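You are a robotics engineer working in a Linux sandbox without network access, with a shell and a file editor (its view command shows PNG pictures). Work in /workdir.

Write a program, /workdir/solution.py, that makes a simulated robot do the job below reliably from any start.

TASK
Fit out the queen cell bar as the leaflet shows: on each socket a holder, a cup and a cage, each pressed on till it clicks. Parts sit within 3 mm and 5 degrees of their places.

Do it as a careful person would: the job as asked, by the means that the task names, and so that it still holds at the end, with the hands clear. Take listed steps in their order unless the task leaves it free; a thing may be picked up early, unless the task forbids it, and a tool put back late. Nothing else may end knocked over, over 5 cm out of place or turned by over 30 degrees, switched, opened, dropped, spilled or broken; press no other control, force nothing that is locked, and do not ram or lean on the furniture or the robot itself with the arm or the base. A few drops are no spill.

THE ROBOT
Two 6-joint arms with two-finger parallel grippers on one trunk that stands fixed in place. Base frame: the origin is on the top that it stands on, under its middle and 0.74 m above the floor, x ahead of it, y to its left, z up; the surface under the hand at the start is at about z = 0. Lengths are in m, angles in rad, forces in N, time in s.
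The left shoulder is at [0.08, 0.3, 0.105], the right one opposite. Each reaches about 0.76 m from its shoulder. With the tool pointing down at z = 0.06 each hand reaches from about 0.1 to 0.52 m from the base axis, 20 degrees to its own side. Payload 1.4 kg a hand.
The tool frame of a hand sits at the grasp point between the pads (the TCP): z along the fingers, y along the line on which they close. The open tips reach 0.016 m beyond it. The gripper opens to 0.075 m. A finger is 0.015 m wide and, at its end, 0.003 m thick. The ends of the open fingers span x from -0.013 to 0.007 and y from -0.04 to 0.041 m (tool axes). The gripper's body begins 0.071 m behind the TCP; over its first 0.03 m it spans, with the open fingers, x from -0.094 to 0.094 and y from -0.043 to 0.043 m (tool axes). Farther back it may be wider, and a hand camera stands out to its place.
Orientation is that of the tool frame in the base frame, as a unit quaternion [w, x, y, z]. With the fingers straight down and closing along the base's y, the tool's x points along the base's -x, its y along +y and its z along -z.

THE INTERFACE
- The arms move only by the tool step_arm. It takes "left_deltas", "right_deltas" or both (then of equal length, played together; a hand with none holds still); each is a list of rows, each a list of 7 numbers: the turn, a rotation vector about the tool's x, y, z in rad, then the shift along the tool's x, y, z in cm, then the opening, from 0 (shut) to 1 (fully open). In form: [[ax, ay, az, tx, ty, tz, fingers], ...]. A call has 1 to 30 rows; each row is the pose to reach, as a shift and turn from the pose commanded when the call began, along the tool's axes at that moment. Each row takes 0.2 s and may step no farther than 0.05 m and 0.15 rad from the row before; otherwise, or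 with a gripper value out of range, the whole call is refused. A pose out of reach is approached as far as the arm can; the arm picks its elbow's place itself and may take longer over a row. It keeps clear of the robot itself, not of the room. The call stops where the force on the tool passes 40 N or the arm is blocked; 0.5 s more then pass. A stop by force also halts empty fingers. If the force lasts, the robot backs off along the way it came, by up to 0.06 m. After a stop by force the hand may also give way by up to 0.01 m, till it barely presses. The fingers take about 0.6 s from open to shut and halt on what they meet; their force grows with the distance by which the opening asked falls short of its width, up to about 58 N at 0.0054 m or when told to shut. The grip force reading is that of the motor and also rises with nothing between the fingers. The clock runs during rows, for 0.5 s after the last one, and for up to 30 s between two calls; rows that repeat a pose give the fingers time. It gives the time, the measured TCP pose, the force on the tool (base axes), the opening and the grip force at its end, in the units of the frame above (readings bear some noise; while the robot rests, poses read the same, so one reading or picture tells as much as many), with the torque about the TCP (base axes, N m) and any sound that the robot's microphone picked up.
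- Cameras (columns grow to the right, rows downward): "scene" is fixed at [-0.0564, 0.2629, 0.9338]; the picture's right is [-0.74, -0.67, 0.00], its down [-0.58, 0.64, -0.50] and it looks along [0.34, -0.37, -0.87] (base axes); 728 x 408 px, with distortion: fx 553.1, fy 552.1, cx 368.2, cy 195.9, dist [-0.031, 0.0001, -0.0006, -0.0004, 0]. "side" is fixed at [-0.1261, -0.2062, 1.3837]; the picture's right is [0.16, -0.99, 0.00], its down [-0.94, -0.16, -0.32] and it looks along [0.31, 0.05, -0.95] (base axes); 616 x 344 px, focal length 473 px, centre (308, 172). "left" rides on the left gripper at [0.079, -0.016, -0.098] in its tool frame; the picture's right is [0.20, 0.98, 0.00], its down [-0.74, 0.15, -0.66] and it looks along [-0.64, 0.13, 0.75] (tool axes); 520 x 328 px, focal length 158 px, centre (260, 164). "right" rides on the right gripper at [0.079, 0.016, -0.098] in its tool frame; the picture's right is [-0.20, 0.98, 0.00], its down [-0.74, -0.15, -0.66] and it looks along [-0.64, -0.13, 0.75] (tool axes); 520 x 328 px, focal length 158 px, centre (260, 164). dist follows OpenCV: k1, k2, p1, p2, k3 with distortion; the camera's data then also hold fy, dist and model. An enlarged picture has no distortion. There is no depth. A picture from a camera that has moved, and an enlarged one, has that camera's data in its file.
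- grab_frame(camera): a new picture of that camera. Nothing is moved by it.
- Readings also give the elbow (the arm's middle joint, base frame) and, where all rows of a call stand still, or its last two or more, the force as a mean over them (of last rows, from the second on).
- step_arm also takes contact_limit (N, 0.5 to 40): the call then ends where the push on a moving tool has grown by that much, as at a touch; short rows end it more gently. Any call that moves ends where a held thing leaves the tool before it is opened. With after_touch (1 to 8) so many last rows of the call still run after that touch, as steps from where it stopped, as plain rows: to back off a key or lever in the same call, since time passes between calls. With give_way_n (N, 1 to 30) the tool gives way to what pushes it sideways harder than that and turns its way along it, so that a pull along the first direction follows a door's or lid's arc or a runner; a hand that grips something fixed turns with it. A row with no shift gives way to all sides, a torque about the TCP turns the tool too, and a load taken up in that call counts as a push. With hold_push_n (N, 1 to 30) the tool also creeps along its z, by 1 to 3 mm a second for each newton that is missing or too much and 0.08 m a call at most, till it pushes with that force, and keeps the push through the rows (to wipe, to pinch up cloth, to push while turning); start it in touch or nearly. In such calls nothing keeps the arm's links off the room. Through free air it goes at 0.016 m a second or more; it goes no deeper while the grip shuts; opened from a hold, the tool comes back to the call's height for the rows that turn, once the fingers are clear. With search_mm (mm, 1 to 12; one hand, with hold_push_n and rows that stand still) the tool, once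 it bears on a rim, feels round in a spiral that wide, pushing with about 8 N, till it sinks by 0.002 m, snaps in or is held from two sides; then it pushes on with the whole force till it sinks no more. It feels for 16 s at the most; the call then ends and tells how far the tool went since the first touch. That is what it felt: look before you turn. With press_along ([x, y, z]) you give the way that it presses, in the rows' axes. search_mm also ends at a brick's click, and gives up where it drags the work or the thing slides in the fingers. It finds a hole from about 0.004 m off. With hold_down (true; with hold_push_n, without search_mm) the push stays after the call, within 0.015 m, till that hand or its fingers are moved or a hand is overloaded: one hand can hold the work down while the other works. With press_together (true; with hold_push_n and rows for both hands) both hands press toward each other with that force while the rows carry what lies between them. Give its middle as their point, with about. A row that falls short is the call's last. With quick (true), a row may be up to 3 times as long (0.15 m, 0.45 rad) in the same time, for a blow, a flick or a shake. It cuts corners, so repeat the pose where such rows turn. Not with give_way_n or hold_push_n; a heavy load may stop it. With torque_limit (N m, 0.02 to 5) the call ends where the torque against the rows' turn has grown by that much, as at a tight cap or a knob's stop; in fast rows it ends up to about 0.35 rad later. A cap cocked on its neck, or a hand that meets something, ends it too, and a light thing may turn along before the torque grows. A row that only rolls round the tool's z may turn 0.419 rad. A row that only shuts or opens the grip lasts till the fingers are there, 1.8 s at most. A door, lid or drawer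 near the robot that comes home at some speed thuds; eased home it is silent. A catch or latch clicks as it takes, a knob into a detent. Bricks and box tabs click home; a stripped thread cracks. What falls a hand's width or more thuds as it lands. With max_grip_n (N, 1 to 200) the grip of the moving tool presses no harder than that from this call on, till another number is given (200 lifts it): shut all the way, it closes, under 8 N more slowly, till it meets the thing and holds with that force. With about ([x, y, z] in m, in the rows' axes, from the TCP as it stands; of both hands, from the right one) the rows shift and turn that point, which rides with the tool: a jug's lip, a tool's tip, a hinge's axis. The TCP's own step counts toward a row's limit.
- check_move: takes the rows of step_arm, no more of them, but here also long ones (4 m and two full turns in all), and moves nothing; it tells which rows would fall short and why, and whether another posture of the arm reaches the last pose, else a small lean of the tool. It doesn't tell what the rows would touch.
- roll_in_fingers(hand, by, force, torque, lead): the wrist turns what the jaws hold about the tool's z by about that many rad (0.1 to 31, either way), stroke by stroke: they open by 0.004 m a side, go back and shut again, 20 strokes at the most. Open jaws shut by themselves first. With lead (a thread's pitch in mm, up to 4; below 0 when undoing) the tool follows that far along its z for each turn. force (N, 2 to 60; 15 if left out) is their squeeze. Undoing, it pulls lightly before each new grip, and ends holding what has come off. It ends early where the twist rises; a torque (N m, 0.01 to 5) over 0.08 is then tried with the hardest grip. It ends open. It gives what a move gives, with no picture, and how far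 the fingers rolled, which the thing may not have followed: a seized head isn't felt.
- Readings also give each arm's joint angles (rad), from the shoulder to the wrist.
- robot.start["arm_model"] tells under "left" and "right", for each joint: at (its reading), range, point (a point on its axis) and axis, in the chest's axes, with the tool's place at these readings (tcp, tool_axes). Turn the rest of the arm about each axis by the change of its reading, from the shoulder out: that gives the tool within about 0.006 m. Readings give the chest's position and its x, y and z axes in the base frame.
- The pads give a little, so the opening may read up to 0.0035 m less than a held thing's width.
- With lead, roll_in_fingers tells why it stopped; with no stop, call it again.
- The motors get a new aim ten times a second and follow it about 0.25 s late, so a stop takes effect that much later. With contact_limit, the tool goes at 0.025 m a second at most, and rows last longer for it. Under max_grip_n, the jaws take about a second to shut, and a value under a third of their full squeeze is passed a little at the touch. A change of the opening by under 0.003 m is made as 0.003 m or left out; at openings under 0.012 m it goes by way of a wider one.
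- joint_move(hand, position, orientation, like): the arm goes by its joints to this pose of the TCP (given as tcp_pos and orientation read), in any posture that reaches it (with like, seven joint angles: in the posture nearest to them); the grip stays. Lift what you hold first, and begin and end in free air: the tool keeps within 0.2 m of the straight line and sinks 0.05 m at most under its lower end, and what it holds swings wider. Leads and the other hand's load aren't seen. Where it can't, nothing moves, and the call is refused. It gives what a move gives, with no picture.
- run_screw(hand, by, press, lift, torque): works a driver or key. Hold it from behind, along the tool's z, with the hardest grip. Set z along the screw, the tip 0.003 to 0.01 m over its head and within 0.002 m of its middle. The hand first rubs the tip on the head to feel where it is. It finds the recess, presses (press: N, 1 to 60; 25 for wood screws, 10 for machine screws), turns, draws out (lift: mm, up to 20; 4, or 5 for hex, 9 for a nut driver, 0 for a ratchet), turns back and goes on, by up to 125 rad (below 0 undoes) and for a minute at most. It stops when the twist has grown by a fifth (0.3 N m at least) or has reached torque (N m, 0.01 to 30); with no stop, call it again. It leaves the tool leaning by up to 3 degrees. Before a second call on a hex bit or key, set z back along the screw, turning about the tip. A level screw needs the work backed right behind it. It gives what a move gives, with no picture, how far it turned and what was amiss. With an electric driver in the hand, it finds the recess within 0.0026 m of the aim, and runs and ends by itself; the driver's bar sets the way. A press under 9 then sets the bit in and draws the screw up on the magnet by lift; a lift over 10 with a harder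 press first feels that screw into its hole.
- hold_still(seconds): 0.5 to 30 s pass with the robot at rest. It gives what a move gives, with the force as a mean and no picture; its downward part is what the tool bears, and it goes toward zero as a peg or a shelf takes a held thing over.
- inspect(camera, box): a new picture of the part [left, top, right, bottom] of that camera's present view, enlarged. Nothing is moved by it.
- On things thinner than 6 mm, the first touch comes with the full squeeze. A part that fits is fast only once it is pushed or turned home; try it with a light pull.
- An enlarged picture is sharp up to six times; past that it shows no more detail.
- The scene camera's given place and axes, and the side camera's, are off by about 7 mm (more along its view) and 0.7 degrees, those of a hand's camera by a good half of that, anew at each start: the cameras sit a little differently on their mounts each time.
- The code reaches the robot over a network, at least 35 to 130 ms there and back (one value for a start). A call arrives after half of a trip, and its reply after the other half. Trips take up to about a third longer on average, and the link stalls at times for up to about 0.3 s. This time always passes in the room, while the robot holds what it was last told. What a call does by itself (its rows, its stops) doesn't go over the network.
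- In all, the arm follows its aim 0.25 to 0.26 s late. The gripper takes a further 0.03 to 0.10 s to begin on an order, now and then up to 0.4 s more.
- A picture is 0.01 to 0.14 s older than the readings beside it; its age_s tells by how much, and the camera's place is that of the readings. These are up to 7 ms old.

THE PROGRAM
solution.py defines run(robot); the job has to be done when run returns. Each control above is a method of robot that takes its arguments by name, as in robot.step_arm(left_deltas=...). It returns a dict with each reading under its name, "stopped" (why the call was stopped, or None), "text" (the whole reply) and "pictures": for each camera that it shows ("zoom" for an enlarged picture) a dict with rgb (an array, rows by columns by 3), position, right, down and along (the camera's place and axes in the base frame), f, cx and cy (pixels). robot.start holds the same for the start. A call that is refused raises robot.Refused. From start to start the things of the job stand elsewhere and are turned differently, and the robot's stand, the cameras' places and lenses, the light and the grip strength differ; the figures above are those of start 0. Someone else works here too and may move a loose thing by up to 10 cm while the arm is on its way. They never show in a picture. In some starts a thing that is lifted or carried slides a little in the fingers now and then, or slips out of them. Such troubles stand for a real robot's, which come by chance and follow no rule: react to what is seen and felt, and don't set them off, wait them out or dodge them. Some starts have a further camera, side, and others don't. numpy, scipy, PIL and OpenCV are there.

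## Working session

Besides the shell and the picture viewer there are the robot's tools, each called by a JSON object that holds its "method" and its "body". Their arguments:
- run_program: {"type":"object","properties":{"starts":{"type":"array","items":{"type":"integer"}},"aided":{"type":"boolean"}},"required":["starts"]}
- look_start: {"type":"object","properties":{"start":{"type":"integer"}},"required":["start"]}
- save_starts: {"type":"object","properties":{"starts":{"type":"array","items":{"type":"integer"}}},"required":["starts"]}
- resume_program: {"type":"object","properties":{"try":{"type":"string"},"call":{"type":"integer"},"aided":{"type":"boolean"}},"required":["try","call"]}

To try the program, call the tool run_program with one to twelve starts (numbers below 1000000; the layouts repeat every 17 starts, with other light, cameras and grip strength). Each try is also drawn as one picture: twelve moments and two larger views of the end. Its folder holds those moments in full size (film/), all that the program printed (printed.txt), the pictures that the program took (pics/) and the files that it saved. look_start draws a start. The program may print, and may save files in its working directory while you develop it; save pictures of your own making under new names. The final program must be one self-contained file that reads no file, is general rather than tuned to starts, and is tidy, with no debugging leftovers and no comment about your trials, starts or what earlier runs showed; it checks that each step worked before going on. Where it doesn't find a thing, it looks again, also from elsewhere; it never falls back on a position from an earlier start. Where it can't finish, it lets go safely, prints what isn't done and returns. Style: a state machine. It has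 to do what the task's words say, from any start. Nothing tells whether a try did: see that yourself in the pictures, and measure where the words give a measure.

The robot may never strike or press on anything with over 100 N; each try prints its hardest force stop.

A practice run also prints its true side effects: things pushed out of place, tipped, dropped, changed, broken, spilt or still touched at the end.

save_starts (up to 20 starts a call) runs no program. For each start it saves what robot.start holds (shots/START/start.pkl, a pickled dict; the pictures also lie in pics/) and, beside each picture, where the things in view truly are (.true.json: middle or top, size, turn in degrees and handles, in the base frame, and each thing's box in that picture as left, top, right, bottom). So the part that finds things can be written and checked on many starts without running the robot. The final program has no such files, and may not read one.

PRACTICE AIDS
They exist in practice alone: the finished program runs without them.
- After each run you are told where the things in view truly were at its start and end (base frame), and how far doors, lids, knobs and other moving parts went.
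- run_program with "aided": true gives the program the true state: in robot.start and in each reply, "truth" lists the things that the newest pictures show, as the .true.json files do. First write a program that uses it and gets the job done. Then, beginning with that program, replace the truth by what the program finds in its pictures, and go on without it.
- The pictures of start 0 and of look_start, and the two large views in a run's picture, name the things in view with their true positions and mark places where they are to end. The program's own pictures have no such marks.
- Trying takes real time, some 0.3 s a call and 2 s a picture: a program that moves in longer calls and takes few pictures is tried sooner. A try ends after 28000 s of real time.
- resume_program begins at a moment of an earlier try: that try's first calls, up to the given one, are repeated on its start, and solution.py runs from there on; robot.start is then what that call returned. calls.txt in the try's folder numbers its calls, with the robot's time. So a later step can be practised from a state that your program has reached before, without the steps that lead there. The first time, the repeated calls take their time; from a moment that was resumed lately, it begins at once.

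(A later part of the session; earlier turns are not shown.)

```bash
cd /workdir; cat src/b_vision.py
```

```text
# ---------------------------------------------------------------- pictures

class View:
    """A white-balanced picture of a hand camera, with the state of the arm that took it."""

    def __init__(self, picture, white, chain, q, lag, gap):
        self.pixels, self.white = picture["rgb"], white
        self.f, self.centre = float(picture["f"]), np.array([picture["cx"], picture["cy"]]) - 0.5
        self.size = np.array(self.pixels.shape[1::-1])
        self.chain, self.q, self.lag, self.gap = chain, q, lag, gap
        self.layers = {}
        self.update()

    def update(self):
        self.tcp, self.tool = self.chain.pose(self.q, self.lag)
        place, axes = self.chain.mount()
        self.place, self.axes = self.tcp + self.tool @ place, self.tool @ axes

    def around(self, point, margin=0.055):
        """The part of this view that lies within margin (m) of a point."""
        uv, depth = self.project(point)
        pad = 1.3 * margin * self.f / depth
        low = np.clip(uv - pad, 0, self.size - 8).astype(int)
        high = np.clip(uv + pad, low + 8, self.size).astype(int)
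        part = copy.copy(self)
        part.pixels, part.layers = self.pixels[low[1]:high[1], low[0]:high[0]], {}
        part.centre, part.size = self.centre - low, high - low
        return part

    def project(self, points):
        local = (points - self.place) @ self.axes
        depth = np.maximum(local[..., 2], 1e-4)
        return local[..., :2] / depth[..., None] * self.f + self.centre, depth

    def rays(self, uv):
        xy = (np.asarray(uv, float) - self.centre) / self.f
        return np.concatenate([xy, np.ones_like(xy[..., :1])], -1) @ self.axes.T

    def on_plane(self, uv, z):
        ray = self.rays(uv)
        return self.place + ray * ((z - self.place[2]) / np.minimum(ray[..., 2:], -1e-6))

    def inside(self, uv, margin=2):
        return np.all((uv > margin) & (uv < self.size - 1 - margin), axis=-1)

    def hidden_by_hand(self, points, margin=0.0007):
        """Which points the gripper covers, or has just beside them in the picture."""
        eye, local = self.tool.T @ (self.place - self.tcp), (points - self.tcp) @ self.tool
        rays = unit(local - eye)
        reach = (np.arange(0.007 + margin - 1e-5, -0.05, -0.0015) - eye[0]) / np.minimum(rays[:, :1], -1e-3)
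        return in_fingers(eye + rays[:, None] * reach[..., None], self.gap, margin).any(1)

    def layer(self, name):
        if name not in self.layers:
            if name == "rgb":
                image = cv2.GaussianBlur(self.pixels.astype(np.float32), (0, 0), 0.8) / self.white
            else:
                image = LAYERS[name](self.layer("rgb"))
            self.layers[name] = image.astype(np.float32)
        return self.layers[name]

    def sample(self, image, uv, outside=0):
        uv = uv.astype(np.float32)
        flat = uv.reshape(len(uv), -1, 2)
        values = cv2.remap(image, flat[..., 0], flat[..., 1], cv2.INTER_LINEAR, borderValue=outside)
        return values.reshape(uv.shape[:-1] + image.shape[2:])


def chroma(rgb):
    """Log red/green and log blue/green: what colour is left once the light is taken out."""
    logs = np.log(rgb + 1.0)
    return logs[..., 0] - logs[..., 1], logs[..., 2] - logs[..., 1]


def ramp(value, zero, one):
    return np.clip((value - zero) / (one - zero), 0, 1)


def is_table(rgb):
    return ramp(chroma(rgb)[0], -0.05, -0.11)


def is_cup(rgb):
    u, v = chroma(rgb)
    return ramp(u, 0.19, 0.29) * ramp(u + 0.9 * v, 0.07, 0.13)


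def is_cage(rgb):
    u, v = chroma(rgb)
    return ramp(v, -0.28, -0.38) * ramp(u, -0.06, -0.02)


def is_cream(rgb):
    u, v = chroma(rgb)
    return (ramp(u, -0.07, -0.02) * ramp(u, 0.17, 0.12) * ramp(v, -0.38, -0.3)
            * np.maximum(ramp(v, -0.03, -0.07) * ramp(rgb[..., 1], 95, 125), ramp(rgb[..., 1], 225, 245)))


def is_wood(rgb):
    u, v = chroma(rgb)
    return ramp(u, 0.08, 0.14) * ramp(v, -0.36, -0.3) * ramp(rgb[..., 1], 200, 170) * (1 - is_cup(rgb))


def not_grey(rgb):
    u, v = chroma(rgb)
    return 80 * ramp(np.hypot(u, v), 0.03, 0.2) + 0.7 * np.clip(rgb[..., 1], 60, 190)


LAYERS = {
    "table": is_table, "cup": is_cup, "cage": is_cage, "holder": is_cream, "wood": is_wood,
    "red": lambda rgb: 1.5 * (rgb[..., 0] - rgb[..., 1]),
    "orange": lambda rgb: rgb[..., 0] - rgb[..., 2],
    "bright": lambda rgb: 0.6 * rgb[..., 0] + 0.4 * rgb[..., 1],
    "dark grey": lambda rgb: -not_grey(rgb),
}


# ---------------------------------------------------------------- shapes
# A shape's edges(eye) gives, in its own frame, points on the edges that are seen from eye,
# the direction of the edge at each, and the way across it in which the shape's layer falls.

class Round:
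    """A part that is round about its axis, which points upward when the part is fitted."""

    def __init__(self, name, layer, contrast, profile, bore=0.0, seat=0.0):
        self.name, self.layer, self.contrast = name, layer, contrast
        self.profile = np.array(profile) / 1000      # (height over the middle, radius)
        self.bore, self.seat = bore / 1000, seat / 1000
        self.length, self.radius = np.ptp(self.profile[:, 0]), self.profile[:, 1].max()

    def lowest(self, axis):
        """How far the part reaches below its middle."""
        rise = np.abs(axis[..., 2])
        return rise * self.length / 2 + np.sqrt(np.maximum(1 - rise ** 2, 0)) * self.radius

    def in_outline(self, local, eye):
        """Which lines of sight through these points (own frame) meet the part."""
        ray = local - eye
        flat = np.maximum((ray[:, :2] ** 2).sum(1), 1e-12)
        rise = np.where(np.abs(ray[:, 2]) < 1e-9, 1e-9, ray[:, 2])
        nearest = -(ray[:, :2] @ eye[:2]) / flat
        hit = np.zeros(len(local), bool)
        for (h0, r0), (h1, r1) in zip(self.profile, self.profile[1:]):
            ends = (h0 - eye[2]) / rise, (h1 - eye[2]) / rise
            for t in (np.clip(nearest, np.minimum(*ends), np.maximum(*ends)), *ends):
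                p = eye + ray * t[:, None]
                hit |= np.hypot(p[:, 0], p[:, 1]) < np.interp(p[:, 2], [h0, h1], [r0, r1])
        return hit

    def edges(self, eye):
        ring = heading(np.arange(0, 2 * np.pi, np.pi / 28))
        around = np.cross(UP, ring)
        rows = []
        for height, radius in self.profile:
            rim = ring * radius + UP * height
            across = unit(np.cross(around, rim - eye))
            rows += [np.hstack([rim, around, across]), np.hstack([rim, around, -across])]
        bearing, distance = np.arctan2(eye[1], eye[0]), np.hypot(eye[0], eye[1])
        for (h0, r0), (h1, r1) in zip(self.profile, self.profile[1:]):
            if r0 == r1 and distance > r0:
                heights = np.linspace(h0 + 0.0008, h1 - 0.0008, int(np.sqrt((h1 - h0) * 12000)))
                for sign in (1, -1):
                    out = heading(bearing + sign * np.arccos(r0 / distance))
                    rows.append([np.r_[out * r0 + UP * h, UP, out] for h in heights])
        rows = np.vstack(rows)
        rows = rows[~self.in_outline(rows[:, :3] + rows[:, 6:] * 0.00008, eye)
                    & self.in_outline(rows[:, :3] - rows[:, 6:] * 0.0003, eye)]
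        if self is HOLDER and eye[2] > 0.5 * distance:
            height, radius = self.profile[-1]
            outer = np.hstack([ring * radius + UP * height, around, ring])
            rows = np.vstack([rows, np.hstack([ring * self.bore + UP * height, around, -ring]),
                              outer[self.in_outline(outer[:, :3] + ring * 0.0006, eye)]])
        return rows


HOLDER = Round("holder", "bright", 25, [(-8, 11.8), (2.8, 11.8), (2.801, 9.2), (8, 9.2)], 6.1, 35.0)
CUP = Round("cup", "red", 40, [(-7.2, 4.85), (-6.2, 5.9), (7.2, 5.9)], 4.5, 45.0)
CAGE = Round("cage", "orange", 50, [(-33, 11.45), (31.5, 11.45), (33, 9.5)], 9.7, 70.8)
STUD = Round("stud", "bright", 25, [(-3.75, 8.15), (2.9, 8.15), (3.75, 7.4)], seat=30.25)
KINDS = (HOLDER, CUP, CAGE)
for _k, _t, _o, _l, _m, _f, _e in ((HOLDER, (0.0022, 0.003), (0.002,), -38, 15, 45, 0.007), (CUP, (0.0075, 0.0007), (0.0035,), -38, 15, 25, 0.0052),
                           (CAGE, (0.048, 0.0045), (0.008, 0.022, -0.022), -52, 5, 35, 0.0052)):
    _k.tips, _k.offsets, _k.least_tilt, _k.most_lean, _k.squeeze, _k.entry = _t, _o, np.radians(_l), np.radians(_m), _f, _e


class Bar:
    """The pale wood that shows between the dark socket plates.

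    Its frame has x along the bar and its origin on the wood under the given socket.
    """

    name, layer, contrast = "bar", "bright", 55
    PITCH, HALF_LENGTH, HALF_WIDTH, PLATE = 0.056, 0.168, 0.0118, 0.015
    TOP, PLATE_HEIGHT = 0.024, 0.0024
    CRADLE = np.array([0.2, 0.03])       # half its length and width
    SOCKETS = (np.arange(5) - 2) * PITCH

    def __init__(self, socket=2):
        self.origin = self.SOCKETS[socket]

    def edges(self, eye):
        rows, width = [], np.linspace(-0.01, 0.01, 12)
        for sign in (-1, 1):
            for x in self.SOCKETS + sign * self.PLATE - self.origin:
                z = self.PLATE_HEIGHT if (x - eye[0]) * sign > 0 else 0.0
                rows += [(x, y, z, 0, 1, 0, -sign, 0, 0) for y in width]
            for gap in (np.arange(6) - 2.5) * self.PITCH - self.origin:
                rows += [(gap + x, sign * self.HALF_WIDTH, 0, 1, 0, 0, 0, sign, 0) for x in width]
            rows += [(sign * self.HALF_LENGTH - self.origin, y, 0, 0, 1, 0, sign, 0, 0) for y in width]
        return np.array(rows, float)


class Fingers:
    """The outer outline of the fingers at one opening (tool frame)."""

    name, layer, contrast = "fingers", "dark grey", 40

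    def __init__(self, gap):
        self.gap = gap

    def edges(self, eye):
        rows = []
        for sign in (-1, 1):
            for z in np.arange(0.014, -0.028, -0.0015):
                flare = 0.17 if z > -0.0103 else 0.4
                rows.append((0.0065, sign * (self.gap / 2 + finger_thickness(z)), z, 0, sign * flare, -1, 0, sign, 0))
            rows += [(0.0065, sign * (self.gap / 2 + y), 0.0162, 0, 1, 0, 0, 0, 1)
                     for y in np.linspace(0.0008, 0.002, 8)]
        return np.array(rows, float)


# ---------------------------------------------------------------- fitting a shape to its edges

def visible_edges(view, shape, centre, axes, blockers=()):
    """Edge points that show in a view: in the room, in the picture, and their normals there."""
    rows = shape.edges(axes.T @ (view.place - centre))
    points, along, across = centre + rows[:, :3] @ axes.T, rows[:, 3:6] @ axes.T, rows[:, 6:] @ axes.T
    uv, depth = view.project(points)
    keep = view.inside(uv) & (depth > 0.02)
    if keep.any() and not isinstance(shape, Fingers):
        keep[keep] = ~view.hidden_by_hand(points[keep])
    for kind, place, axis in blockers:
        frame = frame_of(axis)
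        for shift in (-0.0008, 0.0008):
            keep &= ~kind.in_outline((points + across * shift - place) @ frame, (view.place - place) @ frame)
    points, along, across, uv = points[keep], along[keep], across[keep], uv[keep]
    normals = unit(view.project(points + along * 1e-4)[0] - uv)[:, ::-1] * [1, -1]
    normals *= np.sign(((view.project(points + across * 1e-4)[0] - uv) * normals).sum(1))[:, None]
    return points, uv, normals


def edge_image(view, shape, scale):
    """The layer that a shape's edges show in; a cage's mesh is filled in."""
    if shape is not CAGE:
        return view.layer(shape.layer)
    size = 2 * int(0.0019 * scale + 0.5) + 1
    key = ("filled", size)
    if key not in view.layers:
        disc = cv2.getStructuringElement(cv2.MORPH_ELLIPSE, (size, size))
        view.layers[key] = cv2.morphologyEx(view.layer(shape.layer), cv2.MORPH_CLOSE, disc)
    return view.layers[key]


def best_match(view, shape, poses, reach, blockers=(), frame=np.eye(3)):
    """Try each pose at every shift within reach (m, along the axes of frame).

    Gives (score, centre, axes) of the one with the most contrast across its edges.
    """
    reach = np.broadcast_to(reach, 3)
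    scale = view.f / view.project(poses[0][0])[1]
    step = max(0.0005, 1.2 / scale, reach.max() / 10)
    counts = np.rint(reach / step).astype(int)
    grid = np.mgrid[tuple(slice(-n, n + 1) for n in counts)].reshape(3, -1).T
    shifts = grid * step @ frame.T
    seen = np.ascontiguousarray((shifts @ view.axes).T, np.float32)
    cost = 0.05 * ((grid / np.maximum(counts, 1)) ** 2).sum(1)
    image = cv2.GaussianBlur(edge_image(view, shape, scale), (0, 0), 0.3 * step * scale) / shape.contrast
    best = (-1.0, *poses[0])
    for centre, axes in poses:
        points, _, normals = visible_edges(view, shape, centre, axes, blockers)
        if len(points) < 12:
            continue
        few = np.linspace(0, len(points) - 1, min(len(points), 90)).astype(int)
        x, y, z = ((points[few] - view.place) @ view.axes).T.astype(np.float32)[..., None] + seen[:, None]
        zoom = view.f / np.maximum(z, 0.01)
        u, v = x * zoom + float(view.centre[0]), y * zoom + float(view.centre[1])
        du, dv = (normals[few] * max(scale * step, 1.5)).T.astype(np.float32)[..., None]
        inner, outer = (cv2.remap(image, u + k * du, v + k * dv, cv2.INTER_LINEAR, borderValue=np.nan) for k in (-1, 1))
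        scores = np.nansum(np.tanh(inner - outer), 0) / (len(few) + 7) - cost
        k = scores.argmax()
        if scores[k] > best[0]:
            best = (float(scores[k]), centre + shifts[k], axes)
    return best


def edge_offsets(view, image, uv, normals, reach):
    """How far along each normal the image falls most steeply, and by how much it falls there."""
    steps = np.arange(-np.ceil(reach) - 4, np.ceil(reach) + 4.1, 0.5)
    lines = uv[:, None] + normals[:, None] * steps[None, :, None]
    sideways = normals[:, None, ::-1] * [1, -1]
    profiles = sum(view.sample(image, np.clip(lines + sideways * k, 0, view.size - 1)) for k in (-1, 0, 1)) / 3
    fall = -ndimage.gaussian_filter1d(profiles, 1.6, axis=1, order=1, mode="nearest") * 8
    peaks = (fall[:, 1:-1] >= fall[:, :-2]) & (fall[:, 1:-1] > fall[:, 2:]) & (np.abs(steps[1:-1]) <= reach)
    merit = np.where(peaks, np.sqrt(np.maximum(fall[:, 1:-1], 0)) * np.exp(-(steps[1:-1] / reach) ** 2), 0)
    k, i = merit.argmax(1) + 1, np.arange(len(uv))
    a, b, c = fall[i, k - 1], fall[i, k], fall[i, k + 1]
    fraction = np.clip(0.5 * (a - c) / np.minimum(a - 2 * b + c, -1e-6), -1, 1)
    return steps[k] + 0.5 * fraction, np.where(merit.max(1) > 0, b, 0)


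def belief(shift, turn, frame=np.eye(3)):
    """Information matrix of a pose from its spreads along and about a frame's axes."""
    info = np.zeros((6, 6))
    info[:3, :3] = frame @ np.diag(np.broadcast_to(shift, 3) ** -2.0) @ frame.T
    info[3:, 3:] = frame @ np.diag(np.broadcast_to(turn, 3) ** -2.0) @ frame.T
    return info


class Fit:
    """A pose refined on the edges in one or more views.

    support is the share of the visible edge points that lie on an edge in the picture.
    """

    def __init__(self, views, shape, centre, axes, info, blockers=(), expected=None, reach=0.0015):
        expected = centre if expected is None else expected
        self.views, self.shape, self.centre, self.axes = views, shape, centre, axes
        self.support, self.count, self.info = 0.0, 0, info
        for span in (reach, 0.7 * reach, 0.0008, 0.0006, 0.0005):
            terms = [term for term in (self.measure(view, span, blockers) for view in views) if term]
            if not terms:
                self.support = 0.0
                return
            J, miss, weight, tolerance = (np.concatenate(column) for column in zip(*terms))
            moved = np.r_[self.centre - expected, rotvec(self.axes @ axes.T)]
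            step = np.zeros(6)
            for loose in (3.0, 1.5, 1.0, 1.0):
                w = weight / (1 + ((miss - J @ step) / (loose * tolerance)) ** 2) ** 2
                self.info = info + (J.T * w) @ J
                step = np.linalg.solve(self.info, (J.T * w) @ miss - info @ moved)
            self.centre, self.axes = self.centre + step[:3], rot(step[3:]) @ self.axes
        self.count = len(miss)
        self.support = float(np.mean((weight > 0) & (np.abs(miss - J @ step) < tolerance)))

    @property
    def axis(self):
        return self.axes[:, 2]

    def measure(self, view, span, blockers):
        points, uv, normals = visible_edges(view, self.shape, self.centre, self.axes, blockers)
        if len(points) < 10:
            return None
        depth = view.project(points)[1]
        scale = view.f / np.median(depth)
        image = edge_image(view, self.shape, scale)
        miss, fall = edge_offsets(view, image, uv, normals, max(2.0, span * scale))
        slant = (normals * (uv - view.centre)).sum(1) / view.f
        by_shift = np.column_stack([normals, -slant]) @ view.axes.T * (view.f / depth)[:, None]
        J = np.hstack([by_shift, np.cross(points - self.centre, by_shift)])
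        noise = np.hypot(0.4, 0.00008 * scale)
        weight = (fall > 7) * ramp(fall, 0, 25) * min(1.0, 30 / len(points)) / noise ** 2
        return J, miss, weight, np.full(len(miss), 2.2 * noise)
```

```bash
cd /workdir; cat src/c_calib.py src/d_arm.py
```

```text
# ---------------------------------------------------------------- calibration

def white_of(pictures):
    """Channel gains that make the grey gripper body, low in these whole pictures, neutral."""
    patches = []
    for picture in pictures:
        h, w = picture["rgb"].shape[:2]
        patches.append(picture["rgb"][int(0.8 * h):int(0.95 * h), int(0.42 * w):int(0.58 * w)].reshape(-1, 3))
    patch = np.concatenate(patches).astype(float)
    grey = patch[patch.mean(1) < np.percentile(patch.mean(1), 85)].mean(0)
    return (grey / grey.mean()).astype(np.float32)


def find_mount(chain, views):
    """Correct the camera's place on the hand from the fingers, seen at several openings."""
    for reach in (0.014, 0.002, 0.0):
        for view in views:
            view.update()
        shifts, infos = [], []
        for view in views:
            shape, start = Fingers(view.gap), view.tcp
            if reach:
                start = best_match(view, shape, [(start, view.tool)], reach)[1]
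            fit = Fit([view], shape, start, view.tool, belief(0.005, 1e-5))
            shifts.append(view.tool.T @ (fit.centre - view.tcp))
            infos.append(view.tool.T @ fit.info[:3, :3] @ view.tool * (fit.support ** 4 + 1e-6))
        chain.mount_shift -= np.linalg.solve(sum(infos), sum(i @ s for i, s in zip(infos, shifts)))
    for view in views:
        view.update()
    return min(Fit([v], Fingers(v.gap), v.tcp, v.tool, belief(0.0002, 1e-5)).support for v in views)


class Plan:
    """A map of the table top seen from above."""

    CELL, CORNER, SHAPE = 0.002, np.array([-0.06, -0.8]), (400, 800)

    @classmethod
    def points(cls, z):
        grid = np.moveaxis(np.indices(cls.SHAPE), 0, -1) * cls.CELL + cls.CORNER
        return np.concatenate([grid, np.full(cls.SHAPE + (1,), z)], -1)

    @classmethod
    def cell(cls, points):
        index = np.rint((points[..., :2] - cls.CORNER) / cls.CELL).astype(int)
        return np.clip(index[..., 0], 0, cls.SHAPE[0] - 1), np.clip(index[..., 1], 0, cls.SHAPE[1] - 1)

    @classmethod
    def place(cls, cell, z):
        return np.r_[np.array(cell) * cls.CELL + cls.CORNER, z]

    @classmethod
    def draw(cls, image, centre, half, radius, value):
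        """Fill the cells within radius of the line from centre - half to centre + half."""
        ends = [tuple(int(i) for i in np.rint((end[:2] - cls.CORNER) / cls.CELL)[::-1])
                for end in (centre - half, centre + half)]
        cv2.line(image, *ends, value, int(2 * radius / cls.CELL + 0.5))

    @classmethod
    def disc(cls, radius):
        n = int(radius / cls.CELL + 0.5)
        return cv2.getStructuringElement(cv2.MORPH_ELLIPSE, (2 * n + 1, 2 * n + 1))


def open_pixels(view):
    """1 where the gripper leaves the picture free."""
    if "open" not in view.layers:
        uv = np.moveaxis(np.mgrid[0:view.size[1]:10, 0:view.size[0]:10][::-1], 0, -1)
        covered = view.hidden_by_hand(view.place + view.rays(uv).reshape(-1, 3), 0.003).reshape(uv.shape[:2])
        covered |= (uv[..., 1] - view.centre[1]) / view.f > 0.62
        free = cv2.erode(1 - covered.astype(np.float32), np.ones((2, 2)))
        view.layers["open"] = cv2.resize(free, tuple(view.size))
    return view.layers["open"]


def from_above(view, names, z):
    """Layers of a view laid on the plane at height z, and how well the view shows each cell."""
    points = Plan.points(z)
    uv, depth = view.project(points)
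    uv = np.clip(uv, -10, 5000)
    sight = points - view.place
    steepness = -sight[..., 2] / np.linalg.norm(sight, axis=-1)
    quality = view.sample(open_pixels(view), uv) * (depth > 0.02) * ramp(steepness, 0.35, 0.9) ** 2
    return [view.sample(view.layer(name), uv) for name in names], quality.astype(np.float32)


def landmarks_in(view):
    """Parts and the bar's pale patches as single blobs: (name, pixel)."""
    found, free = [], open_pixels(view)
    ground = cv2.blur(np.maximum(view.layer("table"), view.layer("wood")), (3, 3))
    for name, sizes in (("holder", (0.018, 0.040)), ("cup", (0.009, 0.019)), ("cage", (0.033, 0.052))):
        mask = cv2.morphologyEx((view.layer(name) > 0.4).astype(np.uint8), cv2.MORPH_CLOSE, np.ones((5, 5)))
        mask = cv2.morphologyEx(mask, cv2.MORPH_OPEN, np.ones((3, 3)))
        for contour in cv2.findContours(mask, cv2.RETR_EXTERNAL, cv2.CHAIN_APPROX_NONE)[0]:
            hull = cv2.convexHull(contour)
            moments = cv2.moments(hull)
            if moments["m00"] < 20:
                continue
            uv = np.array([moments["m10"], moments["m01"]]) / moments["m00"]
            ray = view.rays(uv)
            depth = view.project(view.on_plane(uv, 0.01))[1]
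            size = 2 * np.sqrt(moments["m00"] / np.pi / np.linalg.norm(ray)) * depth / view.f
            outline = uv + (contour[:, 0] - uv) * 1.5
            if (unit(ray)[2] > -0.5 or not sizes[0] < size < sizes[1] or not view.inside(contour[:, 0], 4).all()
                    or view.sample(free, contour[:, 0]).min() < 0.5 or view.sample(ground, outline).mean() < 0.45):
                continue
            on_table = view.sample(view.layer("table"), outline).mean()
            if on_table > (0.3 if name == "cage" else 0.5):
                found.append((name, uv))
            elif name == "holder" and on_table < 0.25 and cv2.contourArea(contour) > 0.8 * moments["m00"]:
                found.append(("patch", uv))
    view.layers.clear()
    return found


class Adjustment:
    """Joint estimate of both arms' errors and of the landmarks that their cameras saw."""

    def __init__(self, chains):
        self.chains = chains
        self.marks = []      # dicts: name, place, height and its spread
        self.sightings = []  # (view, mark, offset from the mark, place in the camera's frame, spreads)

    def add_mark(self, name, place, spread):
        self.marks.append({"name": name, "place": np.array(place), "height": place[2], "spread": spread})
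        return len(self.marks) - 1

    def add_sighting(self, view, mark, point, across, depth, offset=np.zeros(3)):
        self.sightings.append((view, mark, offset, (point - view.place) @ view.axes, across, depth))

    def solve(self, rounds=4):
        n = len(Chain.SPREAD)
        size = n * len(self.chains) + 3 * len(self.marks)
        first = n * len(self.chains)
        views = {id(s[0]): s[0] for s in self.sightings}
        for _ in range(rounds):
            H, g = np.zeros((size, size)), np.zeros(size)
            for k, chain in enumerate(self.chains):
                block = slice(k * n, (k + 1) * n)
                H[block, block] += np.diag(Chain.SPREAD ** -2)
                g[block] -= chain.errors * Chain.SPREAD ** -2
            for k, mark in enumerate(self.marks):
                i = first + 3 * k
                H[i:i + 3, i:i + 3] += np.diag([1.0, 1.0, mark["spread"] ** -2])
                g[i + 2] += (mark["height"] - mark["place"][2]) * mark["spread"] ** -2
            loads = {key: view.chain.gravity_load(view.q) for key, view in views.items()}
            self.misses = []
            for view, k, offset, local, across, depth in self.sightings:
                seen = view.place + view.axes @ local
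                distance = np.linalg.norm(local)
                whiten = (frame_of(unit(seen - view.place)) / (np.array([across, across, depth]) * distance)).T
                by_joint = view.chain.jacobian(view.q, seen)[:3]
                by_mount = -skew(seen - view.tcp - view.tool @ TIP) @ view.tool
                J = whiten @ np.hstack([by_joint, np.eye(3), by_mount, by_joint * loads[id(view)], -np.eye(3)])
                miss = whiten @ (self.marks[k]["place"] + offset - seen)
                weight = 1 / (1 + miss @ miss / 6)
                start = self.chains.index(view.chain) * n
                index = np.r_[start:start + n, first + 3 * k:first + 3 * k + 3]
                H[np.ix_(index, index)] += weight * J.T @ J
                g[index] += weight * J.T @ miss
                self.misses.append(miss)
            step = np.linalg.solve(H, g)
            for k, chain in enumerate(self.chains):
                chain.errors += step[k * n:(k + 1) * n]
            for k, mark in enumerate(self.marks):
                mark["place"] += step[first + 3 * k:first + 3 * k + 3]
            for view in views.values():
                view.update()


def rough_calibration(chains, views):
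    """Match blobs from view to view, and let each new view improve the arms' errors."""
    heights = {"holder": 0.008, "cup": 0.006, "cage": 0.012, "patch": Bar.TOP}
    blobs = [landmarks_in(view) for view in views]
    for gate, across in ((0.014, 0.012), (0.008, 0.006)):
        adjustment = Adjustment(chains)
        for view, found in zip(views, blobs):
            view.update()
            points = [(name, view.on_plane(uv, heights[name])) for name, uv in found]
            gaps = [[(mark["place"] - point, k) for k, mark in enumerate(adjustment.marks) if mark["name"] == name]
                    for name, point in points]
            shifts = [np.zeros(3)] + [d for row in gaps for d, _ in row if np.linalg.norm(d) < 3.5 * gate]

            def agreement(shift):
                near = [min(np.linalg.norm(d - shift) for d, _ in row) for row in gaps if row]
                return np.exp(-(np.array(near) / gate) ** 2).sum() - (np.linalg.norm(shift) / (4 * gate)) ** 2

            shift = max(shifts, key=agreement)
            for (name, point), row in zip(points, gaps):
                distance, k = min([(np.linalg.norm(d - shift), k) for d, k in row], default=(1.0, None))
                if distance > 1.3 * gate:
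                    k = adjustment.add_mark(name, (point + shift) * [1, 1, 0] + UP * heights[name],
                                            0.004 if name == "cage" else 0.001)
                adjustment.add_sighting(view, k, point, across, 1.0)
            adjustment.solve(3)
    for view in views:
        view.update()


# ---------------------------------------------------------------- one arm

class Interrupted(Exception):
    """A move that the robot refused or cut short."""


class Arm:
    """Moves one arm in closed loop on its joint readings, and takes its camera's pictures."""

    FRICTION = np.array([0.006, 0.012, 0.016, 0.012, 0.012, 0.012])   # rad that a moving joint trails
    STIFFNESS = np.array([80.0, 80.0, 80.0, 10.0, 10.0, 10.0])        # N m per rad
    FULL_GAP = 0.075

    def __init__(self, robot, side):
        start = robot.start
        self.robot, self.side = robot, side
        self.lens = start["pictures"][side]
        self.chain = Chain(start["arm_model"][side], np.array(start["chest position"]), self.lens)
        self.white = white_of([self.lens])
        self.trail = {1: self.FRICTION.copy(), -1: self.FRICTION.copy()}
        self.lag, self.clicks, self.gap = np.zeros(6), 0, start[side + "_finger_gap"]
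        self.q = np.array(start[side + "_joint angles"])[Chain.JOINTS]
        self.aim = self.q.copy()
        self.home = self.posture(0, 0.22, 0.16)

    def posture(self, inward, radius, height, tilt=0.0, lean=0.0, roll=0.0):
        """Joint angles with the tool over the table, inward degrees from straight ahead."""
        sign = self.chain.sign
        turn = spun(sign * np.radians(inward), 2)
        R = turn @ spun(-tilt, 1) @ spun(sign * lean, 0) @ spun(sign * roll, 2) @ TOOL_DOWN
        return self.chain.solve(self.chain.base + turn @ [radius, 0, height], R)

    def call(self, control, **arguments):
        try:
            reply = getattr(self.robot, control)(**arguments)
        except self.robot.Refused as refusal:
            trace("REFUSED", control, refusal)  # DEV
            raise Interrupted(str(refusal)) from None
        heard = "".join(line for line in reply["text"].splitlines() if line.startswith("heard"))
        self.clicks += "snap" in heard or "click" in heard
        if heard or reply.get("stopped"): trace("  *", control, heard, reply.get("stopped"))  # DEV
        if self.side + "_joint angles" in reply:
            q = np.array(reply[self.side + "_joint angles"])[Chain.JOINTS]
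            self.lag = np.where(np.abs(q - self.q) > 0.003, np.sign(q - self.q), self.lag)
            self.q, self.gap = q, reply[self.side + "_finger_gap"]
            self.force = reply[self.side + "_force"]  # DEV
        if reply.get("stopped"):
            raise Interrupted(reply["stopped"])
        return reply

    def pose(self):
        return self.chain.pose(self.q, self.lag)

    def locate(self, point):
        """Where a point of the tool frame is in the room."""
        p, R = self.pose()
        return p + R @ point

    def command(self, aim, rest=True):
        self.aim = np.clip(aim, self.chain.low, self.chain.high)
        p, R, _, _ = self.chain.frames(self.aim)
        self.call("joint_move", hand=self.side, position=p.tolist(), like=np.insert(self.aim, 2, 0).tolist(),
                  orientation=np.roll(Rotation.from_matrix(R).as_quat(), 1).tolist())
        if rest:
            self.call("hold_still", seconds=0.5)

    def lead(self, way):
        """How far each aim must be ahead of a joint that is to move this way."""
        return (way > 0) * self.trail[1] - (way < 0) * self.trail[-1]

    def shift(self, change):
        way = np.sign(change)
        self.command(np.where(way != 0, self.q + change + self.lead(way), self.q + 0.6 * (self.aim - self.q)))
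        for sign in (1, -1):
            behind = sign * (self.aim - self.q)
            learn = (way == sign) & (np.abs(behind - self.FRICTION) < 0.012)
            self.trail[sign] += 0.5 * learn * (behind - self.trail[sign])

    def go(self, *postures):
        """Go through these postures, straight by the joints from each to the next."""
        stops = [self.q]
        for posture in postures:
            span = np.abs(posture - stops[-1]).max()
            if span > 0.003:
                stops += list(np.linspace(stops[-1], posture, int(span / 0.7) + 2)[1:])
        for stop in stops[1:-1]:
            self.command(stop, rest=False)
        if len(stops) > 1:
            self.shift(np.where(np.abs(stops[-1] - self.q) > 0.003, stops[-1] - self.q, 0.0))

    def place(self, point, target, R, sideways=0.002, upward=0.002, turn=0.025, rounds=3):
        """Bring a point of the tool frame to target, within these tolerances.

        A joint that moves ends a little off, so only those move that are worth it.
        """
        weight = 1 / np.array([sideways, sideways, upward, turn, turn, turn])
        for _ in range(rounds):
            p, now = self.pose()
            miss = weight * np.r_[target - p - now @ point, rotvec(R @ now.T)]
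            if max(np.hypot(*miss[:2]), np.abs(miss[2:]).max()) < 1:
                return
            goal = self.chain.readings_for(target - R @ point, R)
            if np.abs(goal - self.q).max() > 0.06 and self.chain.slack(goal) > 0:
                self.go(goal)
                continue
            J = weight[:, None] * self.chain.jacobian(self.q, p + now @ point)
            options = []
            for moving in np.ndindex((2,) * 6):
                A = J * moving
                change = np.linalg.solve(A.T @ A + 20 * np.eye(6), A.T @ miss) * moving
                change = np.clip(self.q + np.clip(change, -0.1, 0.1), self.chain.low, self.chain.high) - self.q
                options.append((((J @ change - miss) ** 2).sum() + ((0.002 * A) ** 2).sum(), change * moving))
            change = min(options, key=lambda option: option[0])[1]
            if not change.any():
                return
            self.shift(change)

    def rise(self, height):
        """Go straight up, the first part of the way more exactly."""
        p, R = self.pose()
        for lift in np.arange(height, 0, -0.018)[::-1]:
            self.place(np.zeros(3), p + UP * lift, R, 0.003, 0.003, 0.05, rounds=1)

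    def downward(self, point):
        """The change of the joints that lowers a point by a metre, and the lead that it needs."""
        change = np.linalg.solve(self.chain.jacobian(self.q, self.locate(point)), np.r_[-UP, 0, 0, 0])
        return change, self.lead(np.sign(change) * (np.abs(change) > 0.3))

    def touch(self, point, most):
        """Lower a point of the tool till it is held up; False if it gets farther than most."""
        start, (change, lead) = self.q, self.downward(point)
        heights = [self.locate(point)[2]]
        for depth in np.arange(0.003, most + 0.009, 0.003):
            self.command(start + lead + change * depth)
            heights.append(self.locate(point)[2])
            if len(heights) > 3 and heights[-3] - heights[-1] < 0.002:
                trace("  touch", (np.array(heights) - heights[0]) * 1e3, self.force)  # DEV
                self.command(self.q + lead)
                return True
            if heights[0] - heights[-1] > most:
                break
        trace("  NO touch", (np.array(heights) - heights[0]) * 1e3)  # DEV
        return False

    def push(self, point, line, R, force):
        """Press down on the vertical through line with a point of the tool, the tool's axes kept at R."""
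        here = self.locate(point)
        goal = self.chain.readings_for(np.r_[line[:2], here[2]] - R @ point, R)
        goal = goal if np.abs(goal - self.q).max() < 0.2 else self.q
        torque = self.chain.jacobian(self.q, here)[:3].T @ (-UP * force)
        self.command(goal + self.downward(point)[1] * [0, 1, 1, 0, 0, 0] + torque / self.STIFFNESS)

    def fingers(self, gap, squeeze=None):
        options = {"max_grip_n": squeeze} if squeeze else {}
        self.call("step_arm", **{self.side + "_deltas": [[0] * 6 + [min(gap / self.FULL_GAP, 1.0)]] * 3}, **options)

    def picture(self, left, top, width):
        box = [left, top, left + width, top + int(width * 164 / 260 + 0.5)]
        return self.call("inspect", camera=self.side, box=box)["pictures"]["zoom"]

    def view_of(self, picture):
        self.q = self.chain.readings_of(picture, self.q)
        return View(picture, self.white, self.chain, self.q, self.lag, self.gap)

    def wide_view(self):
        """The whole field of view at twice the resolution."""
        tiles = [[self.picture(x, y, 260) for x in (0, 260)] for y in (0, 164)]
        rgb = np.vstack([np.hstack([tile["rgb"] for tile in row]) for row in tiles])
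        return self.view_of({**tiles[0][0], "rgb": rgb})

    def close_view(self, points, margin):
        """An enlarged view of these points with margin (m) around them."""
        p, R = self.pose()
        place, axes = self.chain.mount()
        local = (np.atleast_2d(points) - p - R @ place) @ R @ axes
        depth = np.maximum(local[:, 2:], 0.03)
        uv = local[:, :2] / depth * self.lens["f"] + [self.lens["cx"], self.lens["cy"]]
        pad = margin * self.lens["f"] / depth
        low, high = (uv - pad).min(0), (uv + pad).max(0)
        width = int(np.clip(max((high - low) * [1, 260 / 164]), 87, 520))
        size = np.array([width, int(width * 164 / 260 + 0.5)])
        corner = np.clip(np.rint((low + high - size) / 2), 0, [520, 328] - size).astype(int)
        return self.view_of(self.picture(int(corner[0]), int(corner[1]), width))
```

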